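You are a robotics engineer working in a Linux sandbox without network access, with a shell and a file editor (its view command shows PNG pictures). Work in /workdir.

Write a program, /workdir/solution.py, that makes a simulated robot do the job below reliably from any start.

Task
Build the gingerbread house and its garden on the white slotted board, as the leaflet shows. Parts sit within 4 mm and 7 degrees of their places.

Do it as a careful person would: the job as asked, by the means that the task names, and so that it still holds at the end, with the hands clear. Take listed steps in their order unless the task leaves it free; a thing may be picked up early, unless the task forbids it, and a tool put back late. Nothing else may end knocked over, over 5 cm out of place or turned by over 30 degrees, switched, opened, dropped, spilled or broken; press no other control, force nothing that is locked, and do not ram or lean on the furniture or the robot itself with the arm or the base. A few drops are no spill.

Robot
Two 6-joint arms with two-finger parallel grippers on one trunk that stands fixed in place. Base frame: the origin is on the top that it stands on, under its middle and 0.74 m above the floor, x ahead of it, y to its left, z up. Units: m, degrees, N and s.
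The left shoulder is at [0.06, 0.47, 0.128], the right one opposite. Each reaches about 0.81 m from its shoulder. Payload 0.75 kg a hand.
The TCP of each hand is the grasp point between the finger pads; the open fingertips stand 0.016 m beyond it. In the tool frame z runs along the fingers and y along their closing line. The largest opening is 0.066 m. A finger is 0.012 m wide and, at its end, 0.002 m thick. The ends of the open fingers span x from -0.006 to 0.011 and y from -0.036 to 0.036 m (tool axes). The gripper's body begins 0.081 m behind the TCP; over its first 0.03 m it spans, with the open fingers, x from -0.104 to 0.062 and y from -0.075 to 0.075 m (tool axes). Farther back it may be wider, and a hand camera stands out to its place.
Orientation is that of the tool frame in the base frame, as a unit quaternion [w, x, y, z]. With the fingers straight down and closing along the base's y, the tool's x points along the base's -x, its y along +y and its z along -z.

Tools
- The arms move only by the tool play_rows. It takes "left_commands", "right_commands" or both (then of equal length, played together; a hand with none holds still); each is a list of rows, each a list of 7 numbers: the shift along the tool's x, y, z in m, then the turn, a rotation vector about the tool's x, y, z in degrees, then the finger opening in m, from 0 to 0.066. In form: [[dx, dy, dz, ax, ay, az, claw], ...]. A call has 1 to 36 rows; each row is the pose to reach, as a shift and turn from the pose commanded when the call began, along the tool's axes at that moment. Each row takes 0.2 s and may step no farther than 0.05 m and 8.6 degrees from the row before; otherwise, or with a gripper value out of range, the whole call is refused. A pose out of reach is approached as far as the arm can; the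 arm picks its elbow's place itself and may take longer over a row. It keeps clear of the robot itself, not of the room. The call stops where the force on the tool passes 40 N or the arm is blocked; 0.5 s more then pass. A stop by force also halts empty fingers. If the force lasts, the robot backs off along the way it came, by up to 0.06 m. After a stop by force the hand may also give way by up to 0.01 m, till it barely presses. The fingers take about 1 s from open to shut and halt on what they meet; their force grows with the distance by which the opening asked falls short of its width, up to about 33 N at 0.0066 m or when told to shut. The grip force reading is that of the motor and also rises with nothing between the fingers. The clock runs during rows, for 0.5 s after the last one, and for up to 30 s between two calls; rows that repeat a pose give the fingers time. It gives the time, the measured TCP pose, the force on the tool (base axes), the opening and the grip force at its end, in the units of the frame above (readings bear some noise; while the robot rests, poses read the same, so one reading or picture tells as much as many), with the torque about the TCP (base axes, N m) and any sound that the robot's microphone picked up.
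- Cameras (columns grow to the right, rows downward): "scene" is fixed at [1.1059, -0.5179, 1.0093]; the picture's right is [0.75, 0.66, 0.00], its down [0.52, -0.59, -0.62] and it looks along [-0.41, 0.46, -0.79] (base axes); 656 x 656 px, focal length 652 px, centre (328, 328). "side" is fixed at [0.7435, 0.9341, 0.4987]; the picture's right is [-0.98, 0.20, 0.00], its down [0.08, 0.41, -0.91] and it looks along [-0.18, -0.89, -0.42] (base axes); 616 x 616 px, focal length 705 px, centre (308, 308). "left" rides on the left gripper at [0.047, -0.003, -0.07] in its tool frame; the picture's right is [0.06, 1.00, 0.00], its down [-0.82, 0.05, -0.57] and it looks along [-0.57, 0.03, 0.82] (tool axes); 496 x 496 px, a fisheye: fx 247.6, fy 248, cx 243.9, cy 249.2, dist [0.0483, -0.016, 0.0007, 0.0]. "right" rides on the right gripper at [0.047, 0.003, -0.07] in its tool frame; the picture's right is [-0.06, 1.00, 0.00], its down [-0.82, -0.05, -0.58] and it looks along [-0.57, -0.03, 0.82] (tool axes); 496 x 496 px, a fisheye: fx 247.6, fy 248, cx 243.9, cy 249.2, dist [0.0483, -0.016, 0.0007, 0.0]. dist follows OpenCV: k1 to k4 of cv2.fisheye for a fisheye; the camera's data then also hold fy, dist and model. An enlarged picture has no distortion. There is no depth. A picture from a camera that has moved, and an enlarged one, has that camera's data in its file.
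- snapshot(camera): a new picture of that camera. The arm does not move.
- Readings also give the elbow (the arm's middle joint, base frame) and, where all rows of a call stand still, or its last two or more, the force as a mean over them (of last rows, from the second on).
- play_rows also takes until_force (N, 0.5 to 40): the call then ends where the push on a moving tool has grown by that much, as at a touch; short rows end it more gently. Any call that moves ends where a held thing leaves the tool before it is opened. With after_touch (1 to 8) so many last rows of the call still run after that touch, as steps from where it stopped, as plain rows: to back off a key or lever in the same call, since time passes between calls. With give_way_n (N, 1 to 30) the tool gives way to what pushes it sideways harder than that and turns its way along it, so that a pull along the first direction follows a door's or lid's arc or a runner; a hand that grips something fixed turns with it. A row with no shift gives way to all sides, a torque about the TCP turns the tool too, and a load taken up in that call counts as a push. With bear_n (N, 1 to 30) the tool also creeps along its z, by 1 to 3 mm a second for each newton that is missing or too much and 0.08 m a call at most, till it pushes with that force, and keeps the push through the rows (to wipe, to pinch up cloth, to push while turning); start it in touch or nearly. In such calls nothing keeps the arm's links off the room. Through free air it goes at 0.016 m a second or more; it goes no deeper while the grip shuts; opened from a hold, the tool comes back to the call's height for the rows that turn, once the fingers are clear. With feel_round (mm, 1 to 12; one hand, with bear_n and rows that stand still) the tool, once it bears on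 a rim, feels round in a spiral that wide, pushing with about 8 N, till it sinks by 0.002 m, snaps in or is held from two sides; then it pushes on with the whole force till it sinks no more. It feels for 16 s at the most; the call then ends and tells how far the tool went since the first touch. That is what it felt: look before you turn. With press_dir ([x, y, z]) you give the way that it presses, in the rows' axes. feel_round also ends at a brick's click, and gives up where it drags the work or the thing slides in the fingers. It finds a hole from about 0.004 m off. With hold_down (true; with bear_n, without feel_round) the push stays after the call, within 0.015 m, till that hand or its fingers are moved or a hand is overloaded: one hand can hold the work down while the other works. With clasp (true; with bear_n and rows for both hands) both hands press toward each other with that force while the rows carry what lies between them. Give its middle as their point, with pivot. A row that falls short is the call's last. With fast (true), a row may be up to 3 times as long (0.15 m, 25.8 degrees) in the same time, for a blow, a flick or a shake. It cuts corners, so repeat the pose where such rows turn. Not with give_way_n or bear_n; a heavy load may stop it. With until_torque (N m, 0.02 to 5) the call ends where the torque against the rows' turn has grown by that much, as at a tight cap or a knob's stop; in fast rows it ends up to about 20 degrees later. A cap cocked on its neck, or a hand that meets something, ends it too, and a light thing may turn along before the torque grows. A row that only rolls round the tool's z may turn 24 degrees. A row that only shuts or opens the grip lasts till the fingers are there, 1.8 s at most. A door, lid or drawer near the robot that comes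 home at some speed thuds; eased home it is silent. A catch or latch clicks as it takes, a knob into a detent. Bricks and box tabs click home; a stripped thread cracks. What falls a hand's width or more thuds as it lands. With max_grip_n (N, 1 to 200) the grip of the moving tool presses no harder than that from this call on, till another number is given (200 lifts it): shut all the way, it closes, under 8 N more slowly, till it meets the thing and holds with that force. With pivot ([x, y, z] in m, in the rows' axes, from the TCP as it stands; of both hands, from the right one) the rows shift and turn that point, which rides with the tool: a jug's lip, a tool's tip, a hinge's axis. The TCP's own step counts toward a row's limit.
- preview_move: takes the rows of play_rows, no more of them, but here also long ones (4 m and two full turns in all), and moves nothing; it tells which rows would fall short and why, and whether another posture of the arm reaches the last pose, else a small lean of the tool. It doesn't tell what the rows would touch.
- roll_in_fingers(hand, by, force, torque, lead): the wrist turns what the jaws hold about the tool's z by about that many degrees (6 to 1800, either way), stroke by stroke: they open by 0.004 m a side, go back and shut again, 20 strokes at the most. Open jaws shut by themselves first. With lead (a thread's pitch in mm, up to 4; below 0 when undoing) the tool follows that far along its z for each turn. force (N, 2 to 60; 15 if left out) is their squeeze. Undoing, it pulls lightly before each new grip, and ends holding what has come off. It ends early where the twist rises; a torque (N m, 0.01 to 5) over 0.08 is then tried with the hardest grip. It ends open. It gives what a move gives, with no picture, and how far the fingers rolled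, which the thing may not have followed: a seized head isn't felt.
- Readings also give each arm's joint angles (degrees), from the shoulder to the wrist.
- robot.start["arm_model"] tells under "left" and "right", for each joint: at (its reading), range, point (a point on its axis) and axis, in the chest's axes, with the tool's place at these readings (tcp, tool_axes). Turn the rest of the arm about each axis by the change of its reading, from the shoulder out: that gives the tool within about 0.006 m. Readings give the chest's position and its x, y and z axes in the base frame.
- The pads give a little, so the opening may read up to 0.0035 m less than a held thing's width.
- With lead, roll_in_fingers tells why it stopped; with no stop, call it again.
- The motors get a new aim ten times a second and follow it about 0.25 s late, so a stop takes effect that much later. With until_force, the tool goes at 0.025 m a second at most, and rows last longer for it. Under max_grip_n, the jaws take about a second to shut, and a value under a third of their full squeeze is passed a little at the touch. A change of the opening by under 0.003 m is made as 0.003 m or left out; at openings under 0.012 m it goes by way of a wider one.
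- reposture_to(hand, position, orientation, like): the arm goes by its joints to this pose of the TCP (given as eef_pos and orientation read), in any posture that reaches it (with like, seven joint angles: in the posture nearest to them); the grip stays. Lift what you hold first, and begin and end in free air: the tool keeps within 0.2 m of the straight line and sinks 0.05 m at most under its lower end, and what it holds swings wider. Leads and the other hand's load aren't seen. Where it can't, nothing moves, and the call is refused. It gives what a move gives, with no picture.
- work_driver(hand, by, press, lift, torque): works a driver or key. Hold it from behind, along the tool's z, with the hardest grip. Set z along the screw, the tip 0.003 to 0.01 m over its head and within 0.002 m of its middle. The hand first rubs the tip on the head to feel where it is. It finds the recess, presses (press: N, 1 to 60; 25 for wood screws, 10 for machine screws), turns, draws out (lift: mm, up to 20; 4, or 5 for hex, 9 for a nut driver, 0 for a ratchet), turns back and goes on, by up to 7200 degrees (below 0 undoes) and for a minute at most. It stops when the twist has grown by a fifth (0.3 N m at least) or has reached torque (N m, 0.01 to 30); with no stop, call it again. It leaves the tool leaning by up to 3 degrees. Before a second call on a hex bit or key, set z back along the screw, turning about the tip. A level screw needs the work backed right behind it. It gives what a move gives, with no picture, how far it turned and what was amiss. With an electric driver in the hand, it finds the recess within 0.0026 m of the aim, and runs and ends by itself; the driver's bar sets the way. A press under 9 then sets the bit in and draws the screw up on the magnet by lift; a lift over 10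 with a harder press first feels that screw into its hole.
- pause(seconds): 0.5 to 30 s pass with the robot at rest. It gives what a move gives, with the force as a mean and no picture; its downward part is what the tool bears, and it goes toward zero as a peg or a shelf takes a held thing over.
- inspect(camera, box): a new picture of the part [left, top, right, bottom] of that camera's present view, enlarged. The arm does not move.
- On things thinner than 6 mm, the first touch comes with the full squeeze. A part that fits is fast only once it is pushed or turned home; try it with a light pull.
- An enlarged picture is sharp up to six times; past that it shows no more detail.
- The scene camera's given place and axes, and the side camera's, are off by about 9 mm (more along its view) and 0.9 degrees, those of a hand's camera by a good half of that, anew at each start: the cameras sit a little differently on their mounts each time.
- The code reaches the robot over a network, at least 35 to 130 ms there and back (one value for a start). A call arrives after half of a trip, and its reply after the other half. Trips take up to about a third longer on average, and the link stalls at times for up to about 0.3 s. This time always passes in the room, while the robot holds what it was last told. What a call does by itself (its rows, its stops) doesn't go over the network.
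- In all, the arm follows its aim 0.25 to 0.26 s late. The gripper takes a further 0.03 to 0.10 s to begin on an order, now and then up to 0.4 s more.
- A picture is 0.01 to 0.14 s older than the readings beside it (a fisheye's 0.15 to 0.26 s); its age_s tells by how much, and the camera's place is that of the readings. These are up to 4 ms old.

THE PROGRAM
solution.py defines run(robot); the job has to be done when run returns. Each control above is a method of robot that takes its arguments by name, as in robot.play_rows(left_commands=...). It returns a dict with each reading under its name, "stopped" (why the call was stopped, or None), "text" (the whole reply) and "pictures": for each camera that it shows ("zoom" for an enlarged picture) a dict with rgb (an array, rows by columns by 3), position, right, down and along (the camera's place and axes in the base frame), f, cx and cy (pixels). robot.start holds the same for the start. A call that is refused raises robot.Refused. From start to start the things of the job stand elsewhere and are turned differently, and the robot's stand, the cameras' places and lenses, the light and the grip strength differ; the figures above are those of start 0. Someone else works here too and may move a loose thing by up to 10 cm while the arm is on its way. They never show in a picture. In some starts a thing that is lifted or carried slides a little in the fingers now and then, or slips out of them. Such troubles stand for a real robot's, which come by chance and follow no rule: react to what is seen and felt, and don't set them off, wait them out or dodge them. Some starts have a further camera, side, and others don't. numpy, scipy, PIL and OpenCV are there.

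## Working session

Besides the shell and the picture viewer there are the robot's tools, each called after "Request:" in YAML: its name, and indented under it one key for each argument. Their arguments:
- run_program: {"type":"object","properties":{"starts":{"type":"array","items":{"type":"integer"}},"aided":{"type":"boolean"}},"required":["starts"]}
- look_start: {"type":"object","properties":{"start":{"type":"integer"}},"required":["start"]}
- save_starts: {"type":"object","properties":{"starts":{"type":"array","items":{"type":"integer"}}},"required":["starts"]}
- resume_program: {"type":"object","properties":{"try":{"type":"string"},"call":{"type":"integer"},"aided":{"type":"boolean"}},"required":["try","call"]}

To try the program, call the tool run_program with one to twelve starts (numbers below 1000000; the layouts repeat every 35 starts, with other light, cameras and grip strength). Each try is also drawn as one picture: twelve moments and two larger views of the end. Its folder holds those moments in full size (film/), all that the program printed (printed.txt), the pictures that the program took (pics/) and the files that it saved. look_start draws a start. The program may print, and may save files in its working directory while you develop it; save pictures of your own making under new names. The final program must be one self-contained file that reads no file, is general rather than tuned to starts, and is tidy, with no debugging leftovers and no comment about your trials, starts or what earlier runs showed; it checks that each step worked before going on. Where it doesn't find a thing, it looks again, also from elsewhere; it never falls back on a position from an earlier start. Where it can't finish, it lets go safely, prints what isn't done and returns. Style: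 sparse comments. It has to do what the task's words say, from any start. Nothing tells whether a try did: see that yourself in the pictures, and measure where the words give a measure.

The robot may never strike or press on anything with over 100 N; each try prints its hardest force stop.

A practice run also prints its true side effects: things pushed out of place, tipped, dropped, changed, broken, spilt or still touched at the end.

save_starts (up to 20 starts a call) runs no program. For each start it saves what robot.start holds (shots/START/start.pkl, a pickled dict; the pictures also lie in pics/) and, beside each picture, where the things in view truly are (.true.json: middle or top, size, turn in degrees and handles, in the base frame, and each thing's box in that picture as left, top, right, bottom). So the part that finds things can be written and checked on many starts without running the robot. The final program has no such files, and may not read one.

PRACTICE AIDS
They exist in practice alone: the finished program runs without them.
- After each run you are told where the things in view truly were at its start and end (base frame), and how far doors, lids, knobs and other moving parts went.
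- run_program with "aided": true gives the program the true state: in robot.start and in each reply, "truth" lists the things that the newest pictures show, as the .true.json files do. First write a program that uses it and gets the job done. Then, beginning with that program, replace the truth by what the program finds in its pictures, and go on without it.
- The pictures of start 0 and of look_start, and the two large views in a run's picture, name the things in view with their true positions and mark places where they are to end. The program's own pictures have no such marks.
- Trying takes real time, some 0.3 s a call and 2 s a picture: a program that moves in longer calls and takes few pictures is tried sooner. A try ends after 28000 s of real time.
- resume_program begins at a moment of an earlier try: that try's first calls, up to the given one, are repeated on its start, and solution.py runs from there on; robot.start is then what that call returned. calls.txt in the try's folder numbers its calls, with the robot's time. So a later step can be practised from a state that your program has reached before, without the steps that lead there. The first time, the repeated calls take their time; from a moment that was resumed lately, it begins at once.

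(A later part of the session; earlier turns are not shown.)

```bash
cd /workdir && cat src/b_vision.py src/c_find.py
```

```text
# ---------------------------------------------------------------- vision

# Colour clusters: class, then mean and spread of log(R/G), log(B/G) and log brightness.
CLUSTERS = [
    (TEAL, -.26, -.24, 4.8, .06, .06, .4), (TEAL, -.25, -.3, 3.8, .09, .1, .45),
    (WHITE, .02, -.19, 5.35, .04, .08, .17), (WHITE, .07, -.31, 4.8, .045, .09, .4),
    (GINGER, .6, -1.17, 3.35, .09, .22, .3), (GINGER, .53, -.97, 4.4, .09, .19, .33), (GINGER, .44, -.75, 4.1, .08, .13, .55),
    (GREEN, -.38, -1.13, 3.5, .17, .24, .45), (GREEN, -.58, -1.0, 4.3, .14, .2, .4), (GREEN, -.18, -.75, 4.0, .11, .17, .55),
    (RED, .9, -.72, 3.4, .11, .14, .5), (RED, 1.22, -.62, 4.15, .17, .18, .5),
    (PINK, .5, -.15, 5.15, .13, .06, .17), (PINK, .75, -.35, 4.5, .1, .14, .33), (BLUE, -.45, .17, 4.4, .18, .12, .5),
    (DARK, .4, -.55, 2.65, .18, .2, .3), (DARK, .1, -.28, 3.1, .12, .15, .5),
    (WOOD, .23, -.45, 4.75, .05, .07, .3), (WOOD, .21, -.52, 4.0, .07, .11, .4)]


def lookup(image, u):
    flat = u.reshape(-1, 2).astype(np.float32)
    rows = -(-len(flat) // 1024)
    grid = np.resize(flat, (rows, 1024, 2))
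    values = cv2.remap(image, grid, None, cv2.INTER_LINEAR, borderMode=cv2.BORDER_REPLICATE)
    return values.reshape(rows * 1024, -1)[:len(flat)].reshape(u.shape[:-1] + image.shape[2:])


def camera_pose(picture):
    T = shift(*np.array(picture['position']) * 1000)
    T[:3, :3] = Rotation.from_matrix(np.c_[picture['right'], picture['down'], picture['along']]).as_matrix()
    return T


class View:
    """A picture with its lens, and the body that stands for its camera."""

    def __init__(self, picture, camera):
        self.camera = camera
        self.rgb = np.asarray(picture['rgb'], np.float32)
        self.size = np.array(self.rgb.shape[1::-1])
        self.f = np.array([picture['f'], picture.get('fy', picture['f'])])
        self.c = np.array([picture['cx'], picture['cy']]) - .5
        self.dist = picture['dist'] if picture.get('model') == 'fisheye' else None
        self.tone = np.sqrt(cv2.GaussianBlur(self.rgb, (0, 0), .5) + 4) * 16
        self.maps = {}

    def project(self, points):
        p = apply(inv(self.camera.T), points)
        if self.dist is None:
            return p[..., :2] / np.maximum(p[..., 2:], 1e-3) * self.f + self.c
        r = norm(p[..., :2], axis=-1, keepdims=True) + 1e-9
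        a = np.arctan2(r, p[..., 2:])
        a = np.minimum(a, 1.6)
        return p[..., :2] / r * a * np.polyval([*self.dist[::-1], 1], a * a) * self.f + self.c

    def rays(self, u):
        m = (np.asarray(u, float) - self.c) / self.f
        if self.dist is not None:
            a = r = norm(m, axis=-1, keepdims=True) + 1e-9
            for _ in range(5):
                a = r / np.polyval([*self.dist[::-1], 1], a * a)
            m = m / r * np.tan(np.minimum(a, 1.5))
        return unit(np.concatenate([m, np.ones_like(m[..., :1])], -1)) @ self.camera.T[:3, :3].T

    def on_plane(self, u, z):
        eye, d = self.camera.T[:3, 3], self.rays(u)
        return eye + d * (z - eye[2]) / np.minimum(d[..., 2:], -1e-3)

    def inside(self, u, border=4):
        ok = np.all((u > border) & (u < self.size - 1 - border), -1)
        return ok if self.dist is None else ok & (norm((u - self.c) / self.f, axis=-1) < 1.07)

    def colour(self, colour, blur=0):
        """How much each pixel looks like this colour class."""
        if not self.maps:
            log = np.log(cv2.GaussianBlur(self.rgb, (0, 0), .6) + 6)
            r, g, b = cv2.split(log)
            features = r - g, b - g, (r + g + b) / 3
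            like = np.zeros((len(COLOURS),) + r.shape, np.float32)
            for c, *numbers in CLUSTERS:
                d = 1 + sum(np.square((x - m) / s) for x, m, s in zip(features, numbers, numbers[3:])) / 5
                like[c] += 1 / (np.square(np.square(d)) * np.float32(np.prod(numbers[3:]) ** .5))
            like /= like.sum(0) + 1e-3
            self.maps = {(c, 0): m for c, m in enumerate(like)}
        if (colour, blur) not in self.maps:
            self.maps[colour, blur] = cv2.GaussianBlur(self.maps[colour, 0], (0, 0), blur)
        return self.maps[colour, blur]

    def hidden(self, points, blockers, owner=None):
        eye = self.camera.T[:3, 3]
        ray = points - eye
        length = norm(ray, axis=1)
        out = np.zeros(len(points), bool)
        for body in blockers:
            margin = 0 if body is owner else getattr(body, 'margin', .5)
            c = body.centre - eye
            along = np.clip(ray @ c / length, 0, length)
            near = np.flatnonzero(~out & (norm(ray * (along / length)[:, None] - c, axis=1) < body.shape.radius + margin))
            if len(near):
                I = inv(body.T)
                out[near] = body.shape.entry(apply(I, points[near]), apply(I, eye), margin).max(1) >= 0
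        return out

    def edges(self, body, blockers, spacing):
        """Visible edge samples in the body's frame: point, direction, outward, colour, is outline."""
        shape, T = body.shape, body.T
        eye = apply(inv(T), self.camera.T[:3, 3])
        e = shape.edges
        sight = unit(eye - e[:, :3])
        f1, f2 = np.sum(sight * e[:, 6:9], 1), np.sum(sight * e[:, 9:12], 1)
        rim = e[:, 13] > 0
        outline = np.where(rim, f1 > .15, (f1 > 0) != (f2 > 0))
        crease = (np.minimum(f1, f2) > .12) & (np.sum(e[:, 6:9] * e[:, 9:12], 1) < .8) & ~rim
        outward = np.where(rim[:, None], e[:, 9:12], unit(e[:, 6:9] + e[:, 9:12]))
        across = unit(np.cross(e[:, 3:6], sight))
        across *= np.sign(np.sum(across * outward, 1))[:, None]
        rounding = across - (e[:, 6:9] + e[:, 9:12]) / (1 + np.sum(e[:, 6:9] * e[:, 9:12], 1))[:, None]
        rows = np.c_[e[:, :3] + shape.bevel * rounding * outline[:, None], e[:, 3:6], outward, e[:, 12], outline, e[:, 14],
                     unit(e[:, 6:9] + e[:, 9:12] * ~rim[:, None]) * (.25 + shape.bevel * outline[:, None])]
        rows = rows[outline | crease]
        if shape.ball:
            centre, radius, colour = shape.ball
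            axis, d = unit(eye - centre), norm(eye - centre)
            a = unit(np.cross(axis, [.3, .5, .8]))
            ring = np.array([np.cos(t) * a + np.sin(t) * np.cross(axis, a) for t in np.arange(48) * np.pi / 24])
            out = ring * np.sqrt(max(1 - (radius / d) ** 2, 0)) + axis * radius / d
            rows = np.vstack([rows, np.c_[centre + radius * out, np.cross(axis, ring), out,
                                          np.tile([colour, 1, radius * np.pi / 24], (48, 1)), out * .5]])
        p = apply(T, rows[:, :3])
        u = self.project(p)
        pixels = norm(self.project(p + rows[:, 3:6] @ T[:3, :3].T * .1) - u, axis=1) * 10 * rows[:, 11]
        keep = self.inside(u) & ((np.arange(len(u)) * .618034) % 1 < pixels / spacing)
        rows = rows[keep]
        return rows[~self.hidden(apply(T, rows[:, :3] + rows[:, 12:15]), blockers, body), :11]


class Fit:
    """Moves the free bodies so that the edges of the shown ones match the pictures.

    free maps each body to the covariance of its pose about its pivot.
    """

    def __init__(self, views, shown, free, blockers, spacing=4.):
        self.views, self.shown, self.blockers, self.spacing = views, shown, blockers, spacing
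        self.free = list(free)
        self.start = [body.rel for body in free]
        self.root = np.zeros((6 * len(free),) * 2)
        for i, cov in enumerate(free.values()):
            values, axes = np.linalg.eigh(cov)
            self.root[6 * i:6 * i + 6, 6 * i:6 * i + 6] = axes * np.sqrt(np.maximum(values, 0))
        self.root = self.root[:, norm(self.root, axis=0) > 1e-5]
        self.x = np.zeros(self.root.shape[1])
        self.cov = np.eye(len(self.x))
        self.matched, self.seen = {}, {}
        self.sample()

    def sample(self):
        self.sets = [(view, body, rows) for view in self.views for body in self.shown
                     for rows in [view.edges(body, self.blockers, self.spacing)] if len(rows)]

    def set(self, x, chosen=slice(None)):
        self.x = self.x.copy()
        self.x[chosen] = x
        for body, rel, v in zip(self.free, self.start, (self.root @ self.x).reshape(-1, 6)):
            body.rel = rel @ about(body.pivot, from_twist(v))

    def linear(self):
        """Pixels, outward normals, pixel Jacobians and pixels per mm of all samples."""
        out = []
        for view, body, rows in self.sets:
            T = body.T
            p = apply(T, rows[:, :3])
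            u = view.project(p[:, None] + np.r_[np.zeros((1, 3)), np.eye(3) * .05])
            u, dp = u[:, 0], (u[:, 1:] - u[:, :1]).transpose(0, 2, 1) * 20
            t = unit(np.einsum('nij,nj->ni', dp, rows[:, 3:6] @ T[:3, :3].T))
            n = t[:, ::-1] * [1, -1]
            n *= np.where(np.einsum('ni,nij,nj->n', n, dp, rows[:, 6:9] @ T[:3, :3].T) < 0, -1, 1)[:, None]
            J = np.zeros((len(p), 2, len(self.root)))
            for i, node in enumerate(self.free):
                sign = (node in body.line()) - (node in view.camera.line())
                if sign:
                    N = node.T
                    d = dp @ N[:3, :3] * sign
                    J[..., 6 * i:6 * i + 3] = d
                    J[..., 6 * i + 3:6 * i + 6] = np.cross((apply(inv(N), p) - node.pivot)[:, None], d)
            out.append((u, n, J @ self.root, norm(dp, axis=(1, 2)) / 1.41))
        return [np.concatenate(part) for part in zip(*out)]

    def groups(self, shown):
        """Indices of the outline samples of each view and colour."""
        found, first = {}, 0
        for view, body, rows in self.sets:
            for colour in np.unique(rows[:, 9]).astype(int) if body in shown else ():
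                index = first + np.flatnonzero((rows[:, 9] == colour) & (rows[:, 10] > 0))
                found[view, colour] = np.r_[found.get((view, colour), index[:0]), index]
            first += len(rows)
        return {key: index for key, index in found.items() if len(index)}

    def search(self, moved=None, shown=None, tries=240):
        """Coarse stage: a shrinking random search for the pose whose outlines enclose the right colours."""
        rng = np.random.default_rng(len(self.x))
        chosen = np.flatnonzero(np.abs(self.root[np.repeat([b in (moved or self.free) for b in self.free], 6)]).sum(0))
        block = np.ix_(chosen, chosen)
        mean, cov, one = self.x[chosen], self.cov[block], np.eye(len(chosen))
        for stage in range(15):
            if stage % 4 == 0:
                if stage:
                    self.set(mean, chosen)
                    self.sample()
                base, groups = mean, self.groups(shown or self.shown)
                if not groups:
                    return self
                u, n, J, _ = self.linear()
                stride = 1 + sum(map(len, groups.values())) // 260
                groups, J = {key: index[::stride] for key, index in groups.items()}, J[..., chosen]
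                Jn = np.einsum('ni,nid->nd', n, J)[np.concatenate(list(groups.values()))]
            width = np.sqrt(np.mean(np.sum(Jn @ cov * Jn, 1)))
            if width < (.7 if stage else 1.5):
                break
            blur = int(2 ** np.clip(np.round(np.log2(width * .3)), 0, 3))
            x = mean + rng.standard_normal((tries, len(mean))) @ np.linalg.cholesky(cov + 1e-9 * one).T
            x[0] = mean
            score = -.4 * np.sum(x * x, 1)
            for (view, colour), index in groups.items():
                w = u[index] + np.einsum('nid,kd->kni', J[index], x - base, optimize=True)
                image, d = view.colour(colour, blur), n[index] * blur * 1.6
                score += (lookup(image, w - d) - lookup(image, w + d)).sum(1) * stride
            best = x[np.argsort(-score)[:tries // 10]]
            weights = np.linspace(1, .1, len(best))
            step = best - mean
            mean = np.average(best, 0, weights)
            cov = .25 * cov + .6 * np.cov(best.T, aweights=weights).reshape(cov.shape) + .1 * step.T @ step / len(best)
        if stage:
            self.set(mean, chosen)
            self.cov[block] = np.linalg.inv(np.linalg.inv(9 * cov + 1e-9 * one) + one)
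            self.sample()
        return self

    def refine(self, rounds=5):
        """Fine stage: pairs each sample with a nearby colour step and solves for the poses."""
        reach = np.arange(-7, 8.)
        for k in range(rounds):
            if not self.sets:
                return self
            if k == 2:
                self.sample()
                if not self.sets:
                    return self
            u, n, J, scale = self.linear()
            J = np.einsum('ni,nid->nd', n, J)
            w = u[:, None] + reach[:, None] * n[:, None]
            side = (n[:, ::-1] * [1, -1])[:, None]
            profile, first = np.zeros(w.shape[:2] + (3,), np.float32), 0
            for view, _, rows in self.sets:
                i = slice(first, first + len(rows))
                profile[i] = sum(lookup(view.tone, w[i] + s * side[i]) for s in (-1, 0, 1)) / 3
                first += len(rows)
            slope = norm(profile[:, 2:] - profile[:, :-2], axis=2)
            a, b, c = slope[:, :-2], slope[:, 1:-1], slope[:, 2:]
            offset = reach[2:-2] + np.clip(.5 * (a - c) / np.minimum(a - 2 * b + c, -1e-6), -.5, .5)
            strength = np.where((b > a) & (b >= c) & (b > 7), b / (b + 25), 0)
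            outline = np.zeros(len(u), bool)
            for (view, colour), index in self.groups(self.shown).items():
                like = lookup(view.colour(colour), w[index])
                strength[index] *= np.clip(.45 + like[:, :-4] - .7 * like[:, 4:], .12, 1.2)
                outline[index] = True
            noise = np.hypot(.45, .15 * scale) * np.where(outline, 1, 1.6)
            width = np.hypot(noise * 1.6, np.sqrt(np.sum(J @ self.cov * J, 1)) + 2 * .4 ** k)
            merit = strength / (1 + (offset / width[:, None]) ** 2) ** 1.5
            pick = merit.argmax(1)
            r, sure = offset[np.arange(len(u)), pick], strength[np.arange(len(u)), pick]
            x = self.x
            for j in range(4):
                miss = (r - J @ (x - self.x)) / np.hypot(noise * 1.5, width * .5 ** j)
                weight = np.minimum(sure * 2, 1) / (1 + miss ** 2) ** 2 / noise ** 2 * self.spacing / 12
                information = J.T * weight @ J
                x = np.linalg.solve(information + np.eye(len(x)), J.T * weight @ (r + J @ self.x))
            hit = (sure > .1) & (np.abs(r - J @ (x - self.x)) < 2 * noise)
            self.cov = np.linalg.inv(information + np.eye(len(x)))
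            self.set(x)
        self.matched, self.seen, first = {}, {}, 0
        for _, body, rows in self.sets:
            i = slice(first, first + len(rows))
            self.seen[body] = self.seen.get(body, 0) + outline[i].sum()
            self.matched[body] = self.matched.get(body, 0) + (hit & outline)[i].sum()
            first += len(rows)
        self.residual = u, n, r, hit  #D
        return self

    def share(self, *bodies):
        """The part of these bodies' visible outlines that was found in the pictures."""
        return sum(self.matched.get(b, 0) for b in bodies) / (sum(self.seen.get(b, 0) for b in bodies) + 3)

    def covariance(self, body):
        root = self.root[6 * self.free.index(body):][:6]
        return root @ self.cov @ root.T

    def undo(self):
        self.set(0 * self.x)


# ---------------------------------------------------------------- finding things anywhere

BASES = ('board', 'house rack', 'garden rack')
REGION = np.array([(130, -700), (790, 720)])


def rests(kind):
    """The attitudes in which a thing may be found."""
    if kind in TAB:
        return [np.eye(4), turn(0, rad(90))]
    if kind in LOLLIPOPS:
        return [turn(1, rad(a)) for a in (0, 25, 45, 60, 72, 81, 90, 100, 115, 135)]
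    if kind == 'chimney':
        return [np.eye(4), turn(0, rad(90)), turn(1, rad(90)), turn(0, np.pi)]
    return [np.eye(4), turn(0, rad(140)), turn(1, rad(160))] if kind == 'roof' else [np.eye(4)]


def gaps(shape, poses, others):
    """Clearance between a shape at each of these poses and the other bodies or the table."""
    p = apply(poses, shape.cloud[::1 + len(shape.cloud) // 60])
    least = apply(poses, shape.corners)[..., 2].min(1)
    centres = apply(poses, shape.centre[None])[:, 0]
    for other in others:
        near = other.distance(centres) < shape.radius + 5
        if near.any():
            least[near] = np.minimum(least[near], other.distance(p[near]).min(1))
    return least


class Evidence:
    """For each colour, where a picture shows it although no known thing accounts for it."""

    def __init__(self, view, known):
        self.view, self.maps = view, {}
        size = tuple(view.size[::-1])
        self.taken, self.covered = np.zeros((len(COLOURS),) + size, np.uint8), np.zeros(size, np.uint8)
        for body in known:
            for points, colour in body.shape.pieces:
                flat = body.kind in BASES + ('leaflet',)
                u = view.project(apply(body.T, body.shape.cloud if flat and len(body.shape.pieces) == 1 else points))
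                hull = cv2.convexHull(np.clip(u, -9000, 9000).round().astype(np.int32))
                for image in [self.taken[colour]] + [self.covered] * (not flat):
                    cv2.fillConvexPoly(image, hull, 1)
                    cv2.polylines(image, [hull], True, 1, 3)

    def map(self, colour):
        if colour not in self.maps:
            like = self.view.colour(colour)
            self.maps[colour] = like * (1 - self.taken[colour]) - .6 * (1 - like) * (1 - self.covered)
        return self.maps[colour]

    def peaks(self, colour, radius, count):
        """Pixels at the middle of the strongest blobs of about this size (mm) over the table."""
        view = self.view
        u = np.stack(np.meshgrid(*[np.arange(0, n, 2.) for n in view.size]), -1)
        p = view.on_plane(u, 20)
        size = radius * view.f[0] / 2 / norm(p - view.camera.T[:3, 3], axis=-1)
        valid = view.inside(u, 1) & np.all((p[..., :2] > REGION[0]) & (p[..., :2] < REGION[1]), -1)
        level = np.clip(np.round(np.log2(size * .6) * 2), 0, 9)
        small, value = np.maximum(self.map(colour), 0)[::2, ::2] * valid, np.zeros(valid.shape)
        for k in np.unique(level[valid]):
            value[valid & (level == k)] = cv2.GaussianBlur(small, (0, 0), 2 ** (k / 2))[valid & (level == k)]
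        found = []
        while len(found) < count and value.max() > .1:
            i = np.unravel_index(value.argmax(), value.shape)
            found.append(u[i])
            value[norm(u - u[i], axis=-1) < 2.4 * size[i]] = 0
        return found

    def score(self, poses, skin):
        """The area of the right colour, less that of a wrong one, and the area in view."""
        p = apply(poses, skin[:, :3])
        normal = skin[:, 3:6] @ np.swapaxes(poses[:, :3, :3], 1, 2)
        u = self.view.project(p)
        area = np.maximum(np.sum(normal * unit(self.view.camera.T[:3, 3] - p), -1), 0) * skin[:, 7] * self.view.inside(u, 1)
        total = 0
        for colour in np.unique(skin[:, 6]).astype(int):
            i = skin[:, 6] == colour
            total = total + np.sum(area[:, i] * lookup(self.map(colour), u[:, i]), 1)
        return np.array([total, area.sum(1)])


def propose(kind, views, known, count=3):
    """Poses in which a thing of this kind would explain the pictures, best first, each with its quality."""
    shape, rng = SHAPES[kind], np.random.default_rng(0)
    large = kind in BASES + ('leaflet',)
    evidence = [Evidence(view, known) for view in views]
    middle = shape.ball[0] if shape.ball else shape.centre
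    key, radius = shape.ball[:0:-1] if shape.ball else (shape.pieces[0][1], shape.radius * .5)
    skins = [shape.skin(n) for n in (120, 700)]
    for k, T in RACK_SEATS.get(kind, ()):
        if k in TAB:
            skins = [np.vstack([s, np.c_[apply(T, t[:, :3]), t[:, 3:6] @ T[:3, :3].T, t[:, 6:]]])
                     for s, t in zip(skins, (SHAPES[k].skin(14), SHAPES[k].skin(50)))]
    solid = [b for b in known if b.kind in SHAPES]

    def merit(poses, skin, lawful=True):
        score, area = sum(e.score(poses, skin) for e in evidence)
        if lawful and not large:
            score = score - area * np.minimum(.04 * np.maximum(np.abs(gaps(shape, poses, solid)) - 1.5, 0), .6)
        return score, score / (area + 1)

    attitudes = np.array([turn(2, a) @ R for R in rests(kind) for a in rad(np.arange(0, 360, 12))])
    offsets = apply(attitudes, middle[None])[:, 0]
    heights = offsets[:, 2] - apply(attitudes, shape.corners)[..., 2].min(1)
    levels, stray = ([0, 5, 14, 20, 28], 0) if shape.ball else ([0] * 60, .45) if large else ([0, 14, 20] * 5, .4)
    seeds = []
    for e in evidence:
        for u in e.peaks(key, radius, 3):
            poses = np.tile(attitudes, (len(levels), 1, 1))
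            z = np.add.outer(levels, heights).reshape(-1, 1)
            poses[:, :3, 3] = e.view.on_plane(u[None], z) - np.tile(offsets, (len(levels), 1))
            poses[:, :2, 3] += rng.standard_normal((len(poses), 2)) * radius * stray
            poses = poses[np.argsort(-merit(poses, skins[0], False)[0])[:120]]
            score = merit(poses, skins[1])[0]
            for _ in range(4 if large else 2):
                seeds.append((score.max(), poses[score.argmax()]))
                score[np.sum(poses[:, :3, :3] * seeds[-1][1][:3, :3], (1, 2)) > 2.6] = -np.inf
    found = []
    for _, T in sorted(seeds, key=lambda s: -s[0])[:3 * count + 3]:
        spread = np.array([radius * .2, radius * .2, 3 * (not large), .1 * (not large), .1 * (not large), .15])
        for k in range(7):
            v = rng.standard_normal((50, 6)) * spread * .68 ** k
            v[0] = 0
            c = apply(T, middle)
            moves = np.tile(np.eye(4), (len(v), 1, 1))
            moves[:, :3, :3] = Rotation.from_rotvec(v[:, 3:]).as_matrix()
            moves[:, :3, 3] = c + v[:, :3] - moves[:, :3, :3] @ c
            score, quality = merit(moves @ T, skins[1])
            T = moves[score.argmax()] @ T
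        found.append((score.max(), quality[score.argmax()], T))
    return [(T, quality) for _, quality, T in sorted(found, key=lambda f: -f[0])[:count]]
```

```bash
cd /workdir && cat src/d_arm.py src/e_plan.py src/f_world.py src/z_debug.txt build.py dev.py show.py
```

```text
# ---------------------------------------------------------------- arms

UPPER, FORE, HAND, CRANK = 305.85, 300.06, 199.72, rad(11.22)
LOWEST, HIGHEST = rad([-100, -80, 31, -150, 14, -170]), rad([100, 66, 150, 150, 120, 170])
DOWN = np.diag([-1., 1, -1, 1])


class Interrupted(Exception):
    """Something went otherwise than planned; the step has to be looked at and planned again."""


def chain(q, upper=UPPER, fore=FORE):
    """The upper arm, forearm, wrist and tool as seen from the shoulder."""
    q = np.moveaxis(q, -1, 0)
    shoulder = turn(2, q[0]) @ turn(1, q[1] + CRANK)
    elbow = shoulder @ shift(z=upper) @ turn(1, q[2] - CRANK)
    wrist = elbow @ shift(z=fore) @ turn(2, q[3]) @ turn(1, q[4])
    return shoulder, elbow, wrist, wrist @ turn(2, q[5]) @ shift(z=HAND)


def solve(T, upper=UPPER, fore=FORE):
    x, y, z = np.moveaxis(T[..., :3, 3] - HAND * T[..., :3, 2], -1, 0)
    waist = np.arctan2(y, x)
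    bend = np.arccos(np.clip((x * x + y * y + z * z - upper ** 2 - fore ** 2) / (2 * upper * fore), -1, 1))
    pitch = np.arctan2(np.hypot(x, y), z) - np.arctan2(fore * np.sin(bend), upper + fore * np.cos(bend))
    M = inv(turn(2, waist) @ turn(1, pitch + bend)) @ T
    return np.stack([waist, pitch - CRANK, bend + CRANK, np.arctan2(M[..., 1, 2], M[..., 0, 2]),
                     np.arccos(np.clip(M[..., 2, 2], -1, 1)), np.arctan2(M[..., 2, 1], -M[..., 2, 0])], -1)


def strain(q):
    """The cost of a posture: it grows near the joints' limits and is infinite beyond them."""
    room = np.minimum(q - LOWEST, HIGHEST - q)
    cost = np.sum(np.clip(1 - room / rad([20, 20, 30, 70, 25, 15]), 0, 1) ** 2, -1) * 3
    return np.where(room.min(-1) < 0, np.inf, cost)


def weight_torques(q):
    shoulder, elbow, wrist, tool = chain(q)
    axes = [UP, shoulder[:3, 1], elbow[:3, 1], elbow[:3, 2], wrist[:3, 1], wrist[:3, 2]]
    points = [T[:3, 3] for T in (shoulder, shoulder, elbow, wrist, wrist, wrist)]
    masses = ((.6, elbow[:3, 3], 2), (.4, wrist[:3, 3], 3), (.7, apply(tool, (-10, 0, -110)), 6))
    return np.array([sum(m * axes[j] @ np.cross(UP, p - points[j]) for m, p, n in masses if j < n) for j in range(6)]) / 1000


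class Arm:
    """One arm. It learns where its tool truly is, and how far its soft joints trail their commands."""

    def __init__(self, robot, name):
        self.robot, self.name, self.side = robot, name, 1 if name == 'left' else -1
        self.base = shift(60, 470 * self.side, 128)
        # Errors of the joints' zeros, the base's place and tilt, the two long links and the tool's pose.
        self.error = np.zeros(19)
        self.error_cov = np.diag(np.r_[rad([1.2, 1.2, 1.2, 3, 3, 3]), 9, 9, 5, rad([.2, .2]), 2.5, 2.5,
                                       5, 5, 5, rad([.3, .3, .3])] ** 2)
        # For each joint: sag per torque, friction, and what these two leave unexplained here.
        self.lag = rad([[0, 1.85, 1.35, 8, 6, 0], [.23, .58, .39, .13, .07, .34], [0] * 6]).T
        self.lag_cov = np.array([np.diag(s ** 2) for s in rad(
            [[0, .1, .15, 2, 2, 0], [.04, .06, .07, .04, .04, .06], [.1] * 6]).T])
        self.way, self.held, self.q = np.zeros(6), None, None
        self.tool = Body('tool', np.eye(4))
        self.fingers = [Body('finger', np.eye(4), self.tool, shape) for shape in FINGERS]
        self.palm = [Body('palm', np.eye(4), self.tool, shape) for shape in PALM]
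        self.links = [Body('link', np.eye(4), None, shape) for shape in LINKS]
        for body in self.palm + self.links + self.fingers:
            body.margin = 1.5 if body in self.fingers else 6.
        self.read(robot.start)
        self.opening = min(self.width, 66.)
        self.camera = Body('camera', camera_pose(robot.start['pictures'][name]), self.tool)
        self.camera.doubt(2.7, 2.7, 2.7, .3, .3, .3)
        self.resume()

    def poses(self, q, e=None):
        e = self.error if e is None else e
        base = self.base @ from_twist(np.r_[e[6:11], 0])
        upper, fore, _, tool = chain(q + e[:6], UPPER + e[11], FORE + e[12])
        return base @ upper, base @ fore, base @ tool @ from_twist(e[13:])

    def joints(self, T):
        """The joint readings at which the tool truly is at T."""
        e = self.error
        base = self.base @ from_twist(np.r_[e[6:11], 0])
        return solve(inv(base) @ T @ inv(from_twist(e[13:])), UPPER + e[11], FORE + e[12]) - e[:6]

    def locate(self, q):
        if self.q is not None:
            moved = min(norm((q - self.q) * [500, 500, 400, 200, 200, 100]) / 200, 1)
            self.error_cov[13:, 13:] += moved * spread(.4, .4, .4, .1, .1, .1)
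        self.q = q
        self.links[0].T, self.links[1].T, self.tool.T = self.poses(q)

    def read(self, reply):
        self.reply = reply
        w, *xyz = reply[self.name + '_orientation']
        T = shift(*np.array(reply[self.name + '_eef_pos']) * 1000)
        T[:3, :3] = Rotation.from_quat([*xyz, w]).as_matrix()
        self.locate(solve(inv(self.base) @ T))
        self.width = reply[self.name + '_grip_width'] * 1000
        for finger, side in zip(self.fingers, (1, -1)):
            finger.rel = shift(y=side * self.width / 2)

    def jacobian(self):
        steps = np.sqrt(np.diag(self.error_cov)) * .1
        I = inv(self.poses(self.q)[2])
        return np.array([to_twist(I @ self.poses(self.q, self.error + d)[2]) for d in np.diag(steps)]).T / steps

    def uncertainty(self):
        J = self.jacobian()
        return J @ self.error_cov @ J.T + spread(.2, .2, .2, .06, .06, .06)

    def learn(self, cov):
        """Takes in the tool's pose as a fit has left it."""
        prior = self.uncertainty()
        gain = self.error_cov @ self.jacobian().T @ np.linalg.inv(prior)
        seen = self.tool.T
        for _ in range(2):
            self.error += gain @ to_twist(inv(self.poses(self.q)[2]) @ seen)
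        self.error_cov -= gain @ (prior - cov) @ gain.T
        self.locate(self.q)

    def terms(self, q, way):
        return np.c_[weight_torques(q), -way, np.ones(6)]

    def resume(self):
        """Guesses the commanded pose from the readings."""
        self.command = self.base @ chain(self.q - np.sum(self.lag * self.terms(self.q, self.way), 1))[3]
        self.aim, self.in_step = self.q, False

    def resync(self):
        x, y, z, w = Rotation.from_matrix(self.command[:3, :3]).as_quat()
        try:
            self.read(self.robot.reposture_to(hand=self.name, position=(self.command[:3, 3] / 1000).tolist(),
                                              orientation=[float(v) for v in (w, x, y, z)],
                                              like=list(self.reply[self.name + '_joint angles'])))
            self.in_step = True
        except self.robot.Refused as refusal:
            log('resync refused', refusal)  #D
            pass

    def send(self, commands, openings, **options):
        rows, last = [], self.command
        for T, opening in zip(commands, openings):
            far, turned = apart(last, T)
            n = int(max(far / 48, turned / rad(8.4))) + 1
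            rows += [(blend(last, T, (i + 1) / n), opening) for i in range(n)]
            last = T
        for first in range(0, len(rows), 36):
            part, I = rows[first:first + 36], inv(self.command)
            numbers = [np.r_[to_twist(I @ T) / [1000, 1000, 1000, DEG, DEG, DEG], np.clip(opening / 1000, 0, .066)].tolist()
                       for T, opening in part]
            self.read(self.robot.play_rows(**{self.name + '_commands': numbers}, **options))
            self.command, self.opening = part[-1]
            if self.reply['stopped']:
                log('STOPPED', self.reply['text'])  #D
                self.resume()
                raise Interrupted(self.reply['stopped'])

    def follow(self, path, opening=None, free=True):
        """Plays postures, one a row, leading each joint by its sag and friction."""
        last, commands = self.q if free else self.aim, []
        for q in path:
            moving = np.abs(q - last) > rad(.04)
            self.way = np.where(moving, np.sign(q - last), self.way)
            last = np.where(moving, q, last)
            terms = self.terms(q, self.way)
            commands.append(q - np.sum(self.lag * terms, 1))
        self.aim, start = path[-1], self.q
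        openings = np.broadcast_to(self.opening if opening is None else opening, len(path))
        self.send(self.base @ chain(np.array(commands))[3], openings)
        if free and self.in_step:
            self.lag_cov[:, 2, 2] += rad(.05) ** 2 + rad(.15) ** 2 * np.minimum(np.abs(self.q - start) / rad(3), 1)
            lever = np.einsum('jab,jb->ja', self.lag_cov, terms)
            gain = lever / (np.sum(lever * terms, 1) + rad(.06) ** 2)[:, None]
            self.lag += gain * np.clip(self.q - path[-1], -rad(.5), rad(.5))[:, None]
            self.lag_cov -= gain[:, :, None] * lever[:, None]
        log('  follow', len(path), 'dq', np.degrees(self.q - path[-1]), 'way', self.way.astype(int), 'dp', self.tool.T[:3, 3] - self.poses(path[-1])[2][:3, 3], 'F', self.reply[self.name + '_wrist_force'], level=2)  #D

    def timed(self, postures, pace):
        """Rows along these postures, easing in and out; pace is the longest step in mm."""
        postures = np.array(postures)
        fine = np.vstack([np.linspace(a, b, 12, endpoint=False) for a, b in zip(postures, postures[1:])] + [postures[-1:]])
        T = self.poses(fine)[2]
        steps = inv(T[:-1]) @ T[1:]
        turned = np.arccos(np.clip((np.trace(steps, axis1=1, axis2=2) - 2) / 2, -1, 1))
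        along = np.r_[0, np.cumsum(np.maximum(norm(steps[:, :3, 3], axis=1), turned * 270))] / pace
        n = int(along[-1] + 2)
        speed = np.minimum(np.minimum(np.arange(1, n + 1), np.arange(n, 0, -1) - .4) / 2, 1)
        marks = np.r_[np.cumsum(speed) / speed.sum(), 1] * along[-1]
        return np.array([np.interp(marks, along, joint) for joint in fine.T]).T

    def straight(self, *poses):
        """Postures along straight lines from the tool through these poses."""
        path = [self.tool.T]
        for T in poses:
            start, n = path[-1], int(apart(path[-1], T)[0] / 12) + 1
            path += [blend(start, T, (i + 1) / n) for i in range(n)]
        q = self.joints(np.array(path))
        q[:, 5] = np.unwrap(np.r_[self.q[5], q[:, 5]])[1:]
        if np.any((q < LOWEST - rad(5)) | (q > HIGHEST + rad(4.5))):
            raise Interrupted('out of reach')
        return q

    def move(self, *poses, pace=12., opening=None, free=True):
        self.aim = self.aim if not free else self.q
        self.follow(self.timed(self.straight(*poses), pace), opening, free)

    def settle(self, T, within=.8, tries=3):
        """Corrects the tool's place until its pads are within reach of T."""
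        for _ in range(tries):
            if norm(apply(self.tool.T, PAD) - apply(T, PAD)) > within:
                self.follow(self.straight(T)[[-1, -1]])

    def grip(self, opening, **options):
        self.send([self.command], [opening], **options)

    def view(self):
        return View(self.robot.snapshot(camera=self.name)['pictures'][self.name], self.camera)

    def calibrate(self):
        """Finds the camera's true place on the hand from the fingertips in its pictures."""
        for opening in (66, 14):
            self.grip(opening)
            free = {self.camera: self.camera.cov, **{f: spread(0, .5, 0, 0, 0, 0) for f in self.fingers}}
            fit = Fit([self.view()], self.fingers, free, self.fingers).search().refine()
            log('calibrate', self.name, fit.share(*self.fingers), self.camera.rel[:3, 3], [f.rel[1, 3] for f in self.fingers])  #D
            if fit.share(*self.fingers) > .3:
                self.camera.cov = fit.covariance(self.camera) + spread(.5, .5, .5, .05, .05, .05)
            else:
                fit.undo()


# ---------------------------------------------------------------- keeping clear

def clearance(shape, poses, others, cap):
    """The least distance, up to cap, between a shape at each of these poses and the others or the table."""
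    least = np.minimum(apply(poses, shape.corners)[..., 2].min(1), cap)
    for other in others:
        rel = inv(other.T) @ poses
        near = np.flatnonzero(other.shape.distance(apply(rel, shape.centre[None])[:, 0]) < shape.radius + cap)
        if len(near):
            reach = shape.distance(apply(inv(rel[near]), other.shape.centre[None])[:, 0])
            near = near[reach < other.shape.radius + cap]
        if len(near):
            least[near] = np.min([least[near], other.shape.distance(apply(rel[near], shape.cloud)).min(1),
                                  shape.distance(apply(inv(rel[near]), other.shape.cloud)).min(1)], 0)
    return least


def room(arm, q, others, opening, cap, load=None):
    """The clearance of the arm and its load at each posture, beyond what its coarser parts need anyway."""
    upper, fore, tool = arm.poses(q)
    items = [(f, tool @ shift(y=s * opening / 2), 0) for f, s in zip(FINGERS, (1, -1))]
    items += [(shape, tool, 3) for shape in PALM] + [(LINKS[0], upper, 10), (LINKS[1], fore, 10)]
    items += [(load.shape, tool @ load.rel, 0)] if load else []
    return np.min([clearance(shape, poses, others, cap + need) - need for shape, poses, need in items], 0)


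def raised(arm, q, height):
    """The posture with the tool that much higher, drawn towards the shoulder as far as need be."""
    T = arm.poses(q)[2]
    inward = unit((arm.base[:3, 3] - T[:3, 3]) * [1, 1, 0])
    options = arm.joints(np.array([shift(*(inward * d + UP * height)) @ T for d in (0, 25, 50, 80, 120)]))
    options[:, 5] = np.clip(q[5] + wrap(options[:, 5] - q[5]), LOWEST[5] + .01, HIGHEST[5] - .01)
    cost = np.minimum(strain(options), 99) + np.arange(5) * .7
    return options[cost.argmin()] if cost.min() < 99 else q - [0, height / 500, 0, 0, 0, 0]


def route(arm, goal, others, opening):
    """Postures that lead to the goal well clear of everything."""
    best = (-np.inf, None)
    ways = [[arm.q, goal]]
    for top in (0, 35, 70, 110, 160, 220):
        heights = [arm.poses(q)[2][2, 3] for q in (arm.q, goal)]
        a, b = (raised(arm, q, max(heights) + top - z) for q, z in zip((arm.q, goal), heights))
        ways.append([arm.q, a, b, goal])
    ways.append([arm.q, a, np.r_[a[0], b[1:]], b, goal])
    ways.append([arm.q, a, np.r_[b[0], a[1:]], b, goal])
    for way in ways:
        q = np.vstack([arm.q, arm.timed(way, 14.)])
        free = room(arm, q, others, opening, 22, arm.held)
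        gone = np.r_[0, np.cumsum(norm(np.diff(arm.poses(q)[2][:, :3, 3], axis=0), axis=1))]
        need = np.minimum(20, np.minimum(free[0] - 2 + .2 * gone, free[-1] - 2 + .2 * (gone[-1] - gone)))
        best = max(best, ((free - need).min(), way), key=lambda b: b[0])
        if best[0] >= 0:
            break
    log('  route', [i for i, w in enumerate(ways) if w is best[1]], best[0], level=2)  #D
    if best[0] < -12:
        raise Interrupted('no free way')
    return best[1]


# ---------------------------------------------------------------- the table and what is on it

class World:
    """Keeps track of all things, and moves the arms among them."""

    def __init__(self, robot):
        self.robot, self.things = robot, []
        self.arms = {name: Arm(robot, name) for name in ('right', 'left')}
        self.scene = Body('camera', camera_pose(robot.start['pictures']['scene']))
        self.scene.doubt(6, 6, 9, .7, .7, .7)
        self.whole = View(robot.start['pictures']['scene'], self.scene)

    def named(self, *kinds):
        return [b for b in self.things if b.kind in kinds]

    def others(self, *bodies):
        return [b for b in self.things if b not in bodies]

    def blockers(self):
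        return self.things + [b for arm in self.arms.values() for b in arm.fingers + arm.palm[1:] + arm.links]

    def overview(self):
        return View(self.robot.snapshot(camera='scene')['pictures']['scene'], self.scene)

    def zoom(self, point, size):
        side = self.whole.size.min()
        half = np.clip(size * self.whole.f[0] / norm(point - self.scene.T[:3, 3]), side / 6, side - 2) / 2
        u = np.clip(self.whole.project(point), half + 1, self.whole.size - half - 1)
        corners = [int(v) for v in (*(u - int(half)), *(u + int(half)))]
        return View(self.robot.inspect(camera='scene', box=corners)['pictures']['zoom'], self.scene)

    def observe(self, views, *subjects):
        """Fits the arms, the bases and the subjects to these pictures."""
        arms = [a for a in self.arms.values() if any(v.camera is a.camera for v in views) or a.held in subjects]
        blockers = self.blockers()
        free = {a.tool: a.uncertainty() for a in arms}
        for body in self.named(*BASES):
            free[body] = body.cov + spread(.3, .3, 0, 0, 0, .06)
        if any(v.camera is self.scene for v in views):
            free[self.scene] = self.scene.cov + spread(.2, .2, .2, .005, .005, .005)
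        free.update({body: body.cov + spread(.2, .2, .2, .2, .2, .2) for body in subjects})
        fixed = [b for b in self.things if not set(b.line()) & set(subjects) and b.kind != 'leaflet'
                 and not any(b is a.held for a in self.arms.values())]
        fit = Fit(views, fixed + list(subjects), free, blockers)
        fit.search([b for b in free if b not in subjects], fixed)
        for body in subjects:
            fit.search([body], [body])
        fit.refine()
        fit.sound = fit.share(*fixed) > .4
        log('  observe', [v.camera.kind if v.camera is not self.scene else 'scene' for v in views], 'share %.2f' % fit.share(*fixed), sum(fit.seen.values()),  #D
            *['| %s %.2f/%d %s' % (b.kind, fit.share(b), fit.seen.get(b, 0), tw(inv(r) @ b.rel)) for b, r in zip(fit.free, fit.start) if b in subjects or b.kind == 'tool' or apart(r, b.rel)[0] > 1])  #D
        record(self, views, fit)  #D
        if not fit.sound:
            fit.undo()
            return fit
        for body, rel in zip(fit.free, fit.start):
            if body in subjects and fit.share(body) < .3:
                body.rel = rel
            else:
                body.cov = fit.covariance(body)
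        for arm in arms:
            arm.learn(arm.tool.cov)
        return fit

    def travel(self, arm, goal, opening=None):
        """Brings the arm to a posture by a free way."""
        opening = arm.opening if opening is None else opening
        way = route(arm, goal, self.others(arm.held), arm.width if arm.held else max(opening, arm.width))
        arm.follow(arm.timed(way, 26. if arm.held else 34.), opening)
        if not arm.in_step and room(arm, arm.q[None], self.others(arm.held), arm.width, 20, arm.held)[0] > 12:
            arm.resync()

    def withdraw(self, arm):
        self.travel(arm, rad([35 * arm.side, -12, 100, 0, 85, 0]))

    def peer(self, arm, point, earlier=()):
        """A picture of this point from the hand, from another side than the earlier pictures."""
        tool = np.array([turn(2, a) @ turn(1, t) @ DOWN for a in rad(np.arange(0, 360, 20)) for t in rad([-15, 0, 15, 30])] * 2)
        camera = tool @ arm.camera.rel
        eye = point - camera[:, :3, 2] * np.repeat([300, 380], len(tool) // 2)[:, None]
        tool[:, :3, 3] = eye - camera[:, :3, 3]
        q = arm.joints(tool)
        cost = strain(q) + .3 * norm(q - arm.q, axis=1) + 2 * (1 + camera[:, 2, 2])
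        for view in earlier:
            cost += 4 * np.maximum(unit(eye - point) @ unit(view.camera.T[:3, 3] - point) - .5, 0)
        for i in np.argsort(cost)[:np.isfinite(cost).sum()]:
            if room(arm, q[i:i + 1], self.others(arm.held), 66, 40, arm.held)[0] > 35:
                self.travel(arm, q[i], None if arm.held else 66)
                view = arm.view()
                self.observe([view])
                view.camera = Body('camera', arm.camera.T)
                return [view]
        return []

    def nearest(self, point):
        return min(self.arms.values(), key=lambda arm: norm(arm.base[:2, 3] - point[:2]))

    def find_base(self, kind, views):
        best = (0, [])
        for T, _ in propose(kind, views, self.things, 3):
            for a in (0, np.pi)[:1 + (kind == 'board')]:
                base = Body(kind, T @ turn(2, a))
                group = [base] + [Body(k, base.T @ S, base) for k, S in RACK_SEATS.get(kind, ()) if k in TAB]
                fit = Fit(views, group, {base: spread(6, 6, 8, 1, 1, 2)}, self.blockers() + group).search().refine()
                base.T = shift(*base.T[:2, 3]) @ turn(2, yaw_of(base.T))
                best = max(best, (fit.share(*group), group), key=lambda b: b[0])
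        log('base', kind, best[0], best[1] and tw(best[1][0].T))  #D
        if best[0] > .45:
            best[1][0].doubt(8, 8, 0, 0, 0, 2)
            self.things += best[1]
        return best[0] > .45

    def survey(self):
        """Clears the view, and finds the board, the racks and the leaflet."""
        for arm in self.arms.values():
            arm.resync()
            arm.follow(arm.timed([arm.q, np.r_[rad(35 * arm.side), arm.q[1:]]], 34.))
            self.withdraw(arm)
            arm.calibrate()
        views = [self.overview()]
        for kind in ('garden rack', 'house rack', 'board'):
            if not self.find_base(kind, views):
                raise Interrupted('the %s is not to be seen' % kind)
        self.observe(views)
        views += [self.zoom(b.centre + 15 * UP, 2.5 * b.shape.radius) for b in self.named(*BASES)]
        self.scene.doubt(2, 2, 2, .1, .1, .1)
        for body in self.named(*BASES):
            body.doubt(2, 2, 0, 0, 0, .5)
        self.observe(views)
        self.find_base('leaflet', views[:1])
        return views


import pickle, time as _time, traceback, sys
np.set_printoptions(precision=2, suppress=True, linewidth=250)
_LOG = {'f': None, 'n': 0, 't0': _time.time(), 'robot': None, 'save': True}


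def tw(T):
    v = to_twist(T)
    return np.r_[v[:3], np.degrees(v[3:])].round(1)


def log(*a, level=1):
    if _LOG['f'] is None:
        _LOG['f'] = open('log.txt', 'w', buffering=1)
    print('%4d' % (_time.time() - _LOG['t0']), '#' if level > 1 else '', *['%.2f' % x if isinstance(x, float) else x for x in a], file=_LOG['f'])


def draw(view, bodies, blockers=None, k=2, crop=None, col=(255, 0, 255), im=None, sp=3):
    if im is None:
        im = cv2.resize(view.rgb[..., ::-1].astype(np.uint8), None, fx=k, fy=k, interpolation=cv2.INTER_CUBIC)
    for b in bodies:
        r = view.edges(b, bodies if blockers is None else blockers, sp / k * 2)
        for u, o in zip(view.project(apply(b.T, r[:, :3])), r[:, 10]):
            cv2.circle(im, tuple(np.round(((u + .5) * k - .5) * 16).astype(int)), 14, col if o else (255, 255, 0), -1, cv2.LINE_AA, 4)
    if crop is not None:
        im = im[crop[1] * k:crop[3] * k, crop[0] * k:crop[2] * k]
    return im


def record(world, views, fit=None):
    """Saves the state of the world with these views."""
    if not _LOG['save']:
        return
    _LOG['n'] += 1
    log('  record', _LOG['n'], level=2)
    arms = {n: (a.tool.T, a.width, a.q, a.error.copy()) for n, a in world.arms.items()}
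    V = [dict(jpg=cv2.imencode('.png', v.rgb[..., ::-1].astype(np.uint8))[1], f=v.f, c=v.c, dist=v.dist, T=v.camera.T) for v in views]
    pickle.dump(dict(views=V, things=[(b.kind, b.T) for b in world.things], arms=arms), open('rec%03d.pkl' % _LOG['n'], 'wb'))
"""build.py [final | tail.py]: writes solution.py"""
import glob,sys,re
src=''.join(open(f).read() for f in sorted(glob.glob('/workdir/src/[a-y]_*.py')))
if sys.argv[1:]==['final']:
    src=''.join(l for l in src.splitlines(True) if not l.rstrip().endswith('#D'))
else:
    src+=open('/workdir/src/z_debug.txt').read()
    for f in sys.argv[1:]: src+='\n\n'+open(f).read()
compile(src,'solution.py','exec')
open('/workdir/solution.py','w').write(src)
print(len(src.splitlines()),'lines')
import os
os.environ['OMP_NUM_THREADS']=os.environ['OPENBLAS_NUM_THREADS']='1'
import glob,json,pickle,time,sys
_src=''.join(open(f).read() for f in sorted(glob.glob('/workdir/src/[a-y]_*.py')))+open('/workdir/src/z_debug.txt').read()
open('/workdir/all.py','w').write(_src)
exec(compile(_src,'/workdir/all.py','exec'))
_LOG['f']=sys.stdout; _LOG['save']=False
from mont import mont
from truth import truth
def load(f):
    p=json.load(open(f[:-4]+'.json')); p['rgb']=cv2.imread(f)[...,::-1].copy(); return p
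def start(s): return pickle.load(open(f'/workdir/shots/{s}/start.pkl','rb'))
def true_world(s):
    T=truth(s); b=[t for t in T if 'board' in t['name']][0]
    board=Body('board',at(b['centre'][0]*1e3,b['centre'][1]*1e3,0,b['yaw'])); B=[board]
    for rack,(k1,k2) in (('house rack',('door','ridge')),('garden rack',('notched tree','pointed tree'))):
        P=[np.array([t for t in T if k in t['name']][0]['centre'][:2])*1e3 for k in (k1,k2)]
        Q=[dict(RACK_SEATS[rack])[k][:2,3] for k in (k1,k2)]
        yaw=np.arctan2(*(P[1]-P[0])[::-1])-np.arctan2(*(Q[1]-Q[0])[::-1]); R=turn(2,yaw)
        c=(P[0]+P[1])/2-R[:2,:2]@(Q[0]+Q[1])/2
        r=Body(rack,shift(*c)@R); B.append(r)
        B+=[Body(k,r.T@S,r) for k,S in RACK_SEATS[rack] if k in TAB]
    return B
def rpose(r,h):
    q=r[h+'_orientation']; T=shift(*np.array(r[h+'_eef_pos'])*1e3); T[:3,:3]=Rotation.from_quat([*q[1:],q[0]]).as_matrix(); return T
def rec(run,n):
    d=pickle.load(open(glob.glob(f'/workdir/runs/{run}*/rec%03d.pkl'%n)[0],'rb')); V=[]
    for v in d['views']:
        p=dict(rgb=cv2.imdecode(v['jpg'],1)[...,::-1],f=v['f'][0],fy=v['f'][1],cx=v['c'][0]+.5,cy=v['c'][1]+.5,dist=v['dist'],model='fisheye' if v['dist'] is not None else None)
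        V.append(View(p,Body('camera',v['T'])))
    B=[Body(k,T) for k,T in d['things']]; A=[]
    for T,w,*_ in d['arms'].values():
        A+=[Body('finger',T@shift(y=s*w/2),None,f) for s,f in zip((1,-1),FINGERS)]+[Body('palm',T,None,p) for p in PALM[1:]]
    return V,B,A,d
# show.py RUN size N[:view] ... : overlays of recorded fits
from dev import *
ims=[]; size=int(sys.argv[2])
for a in sys.argv[3:]:
    raw=a.endswith('r'); a=a.rstrip('r'); run=sys.argv[1]
    if '/' in a: run,a=a.split('/')
    V,B,A,d=rec(run,int(a.split(':')[0]))
    for v in (V if ':' not in a else [V[int(a.split(':')[1])]]):
        im=draw(v,[] if raw else B+[x for x in A if x.kind=='finger'],B+A,sp=5); cv2.putText(im,a,(8,40),0,1.3,(0,255,255),3); ims.append(im)
mont(ims,min(len(ims),1980//size),'v/a.png',size)
```

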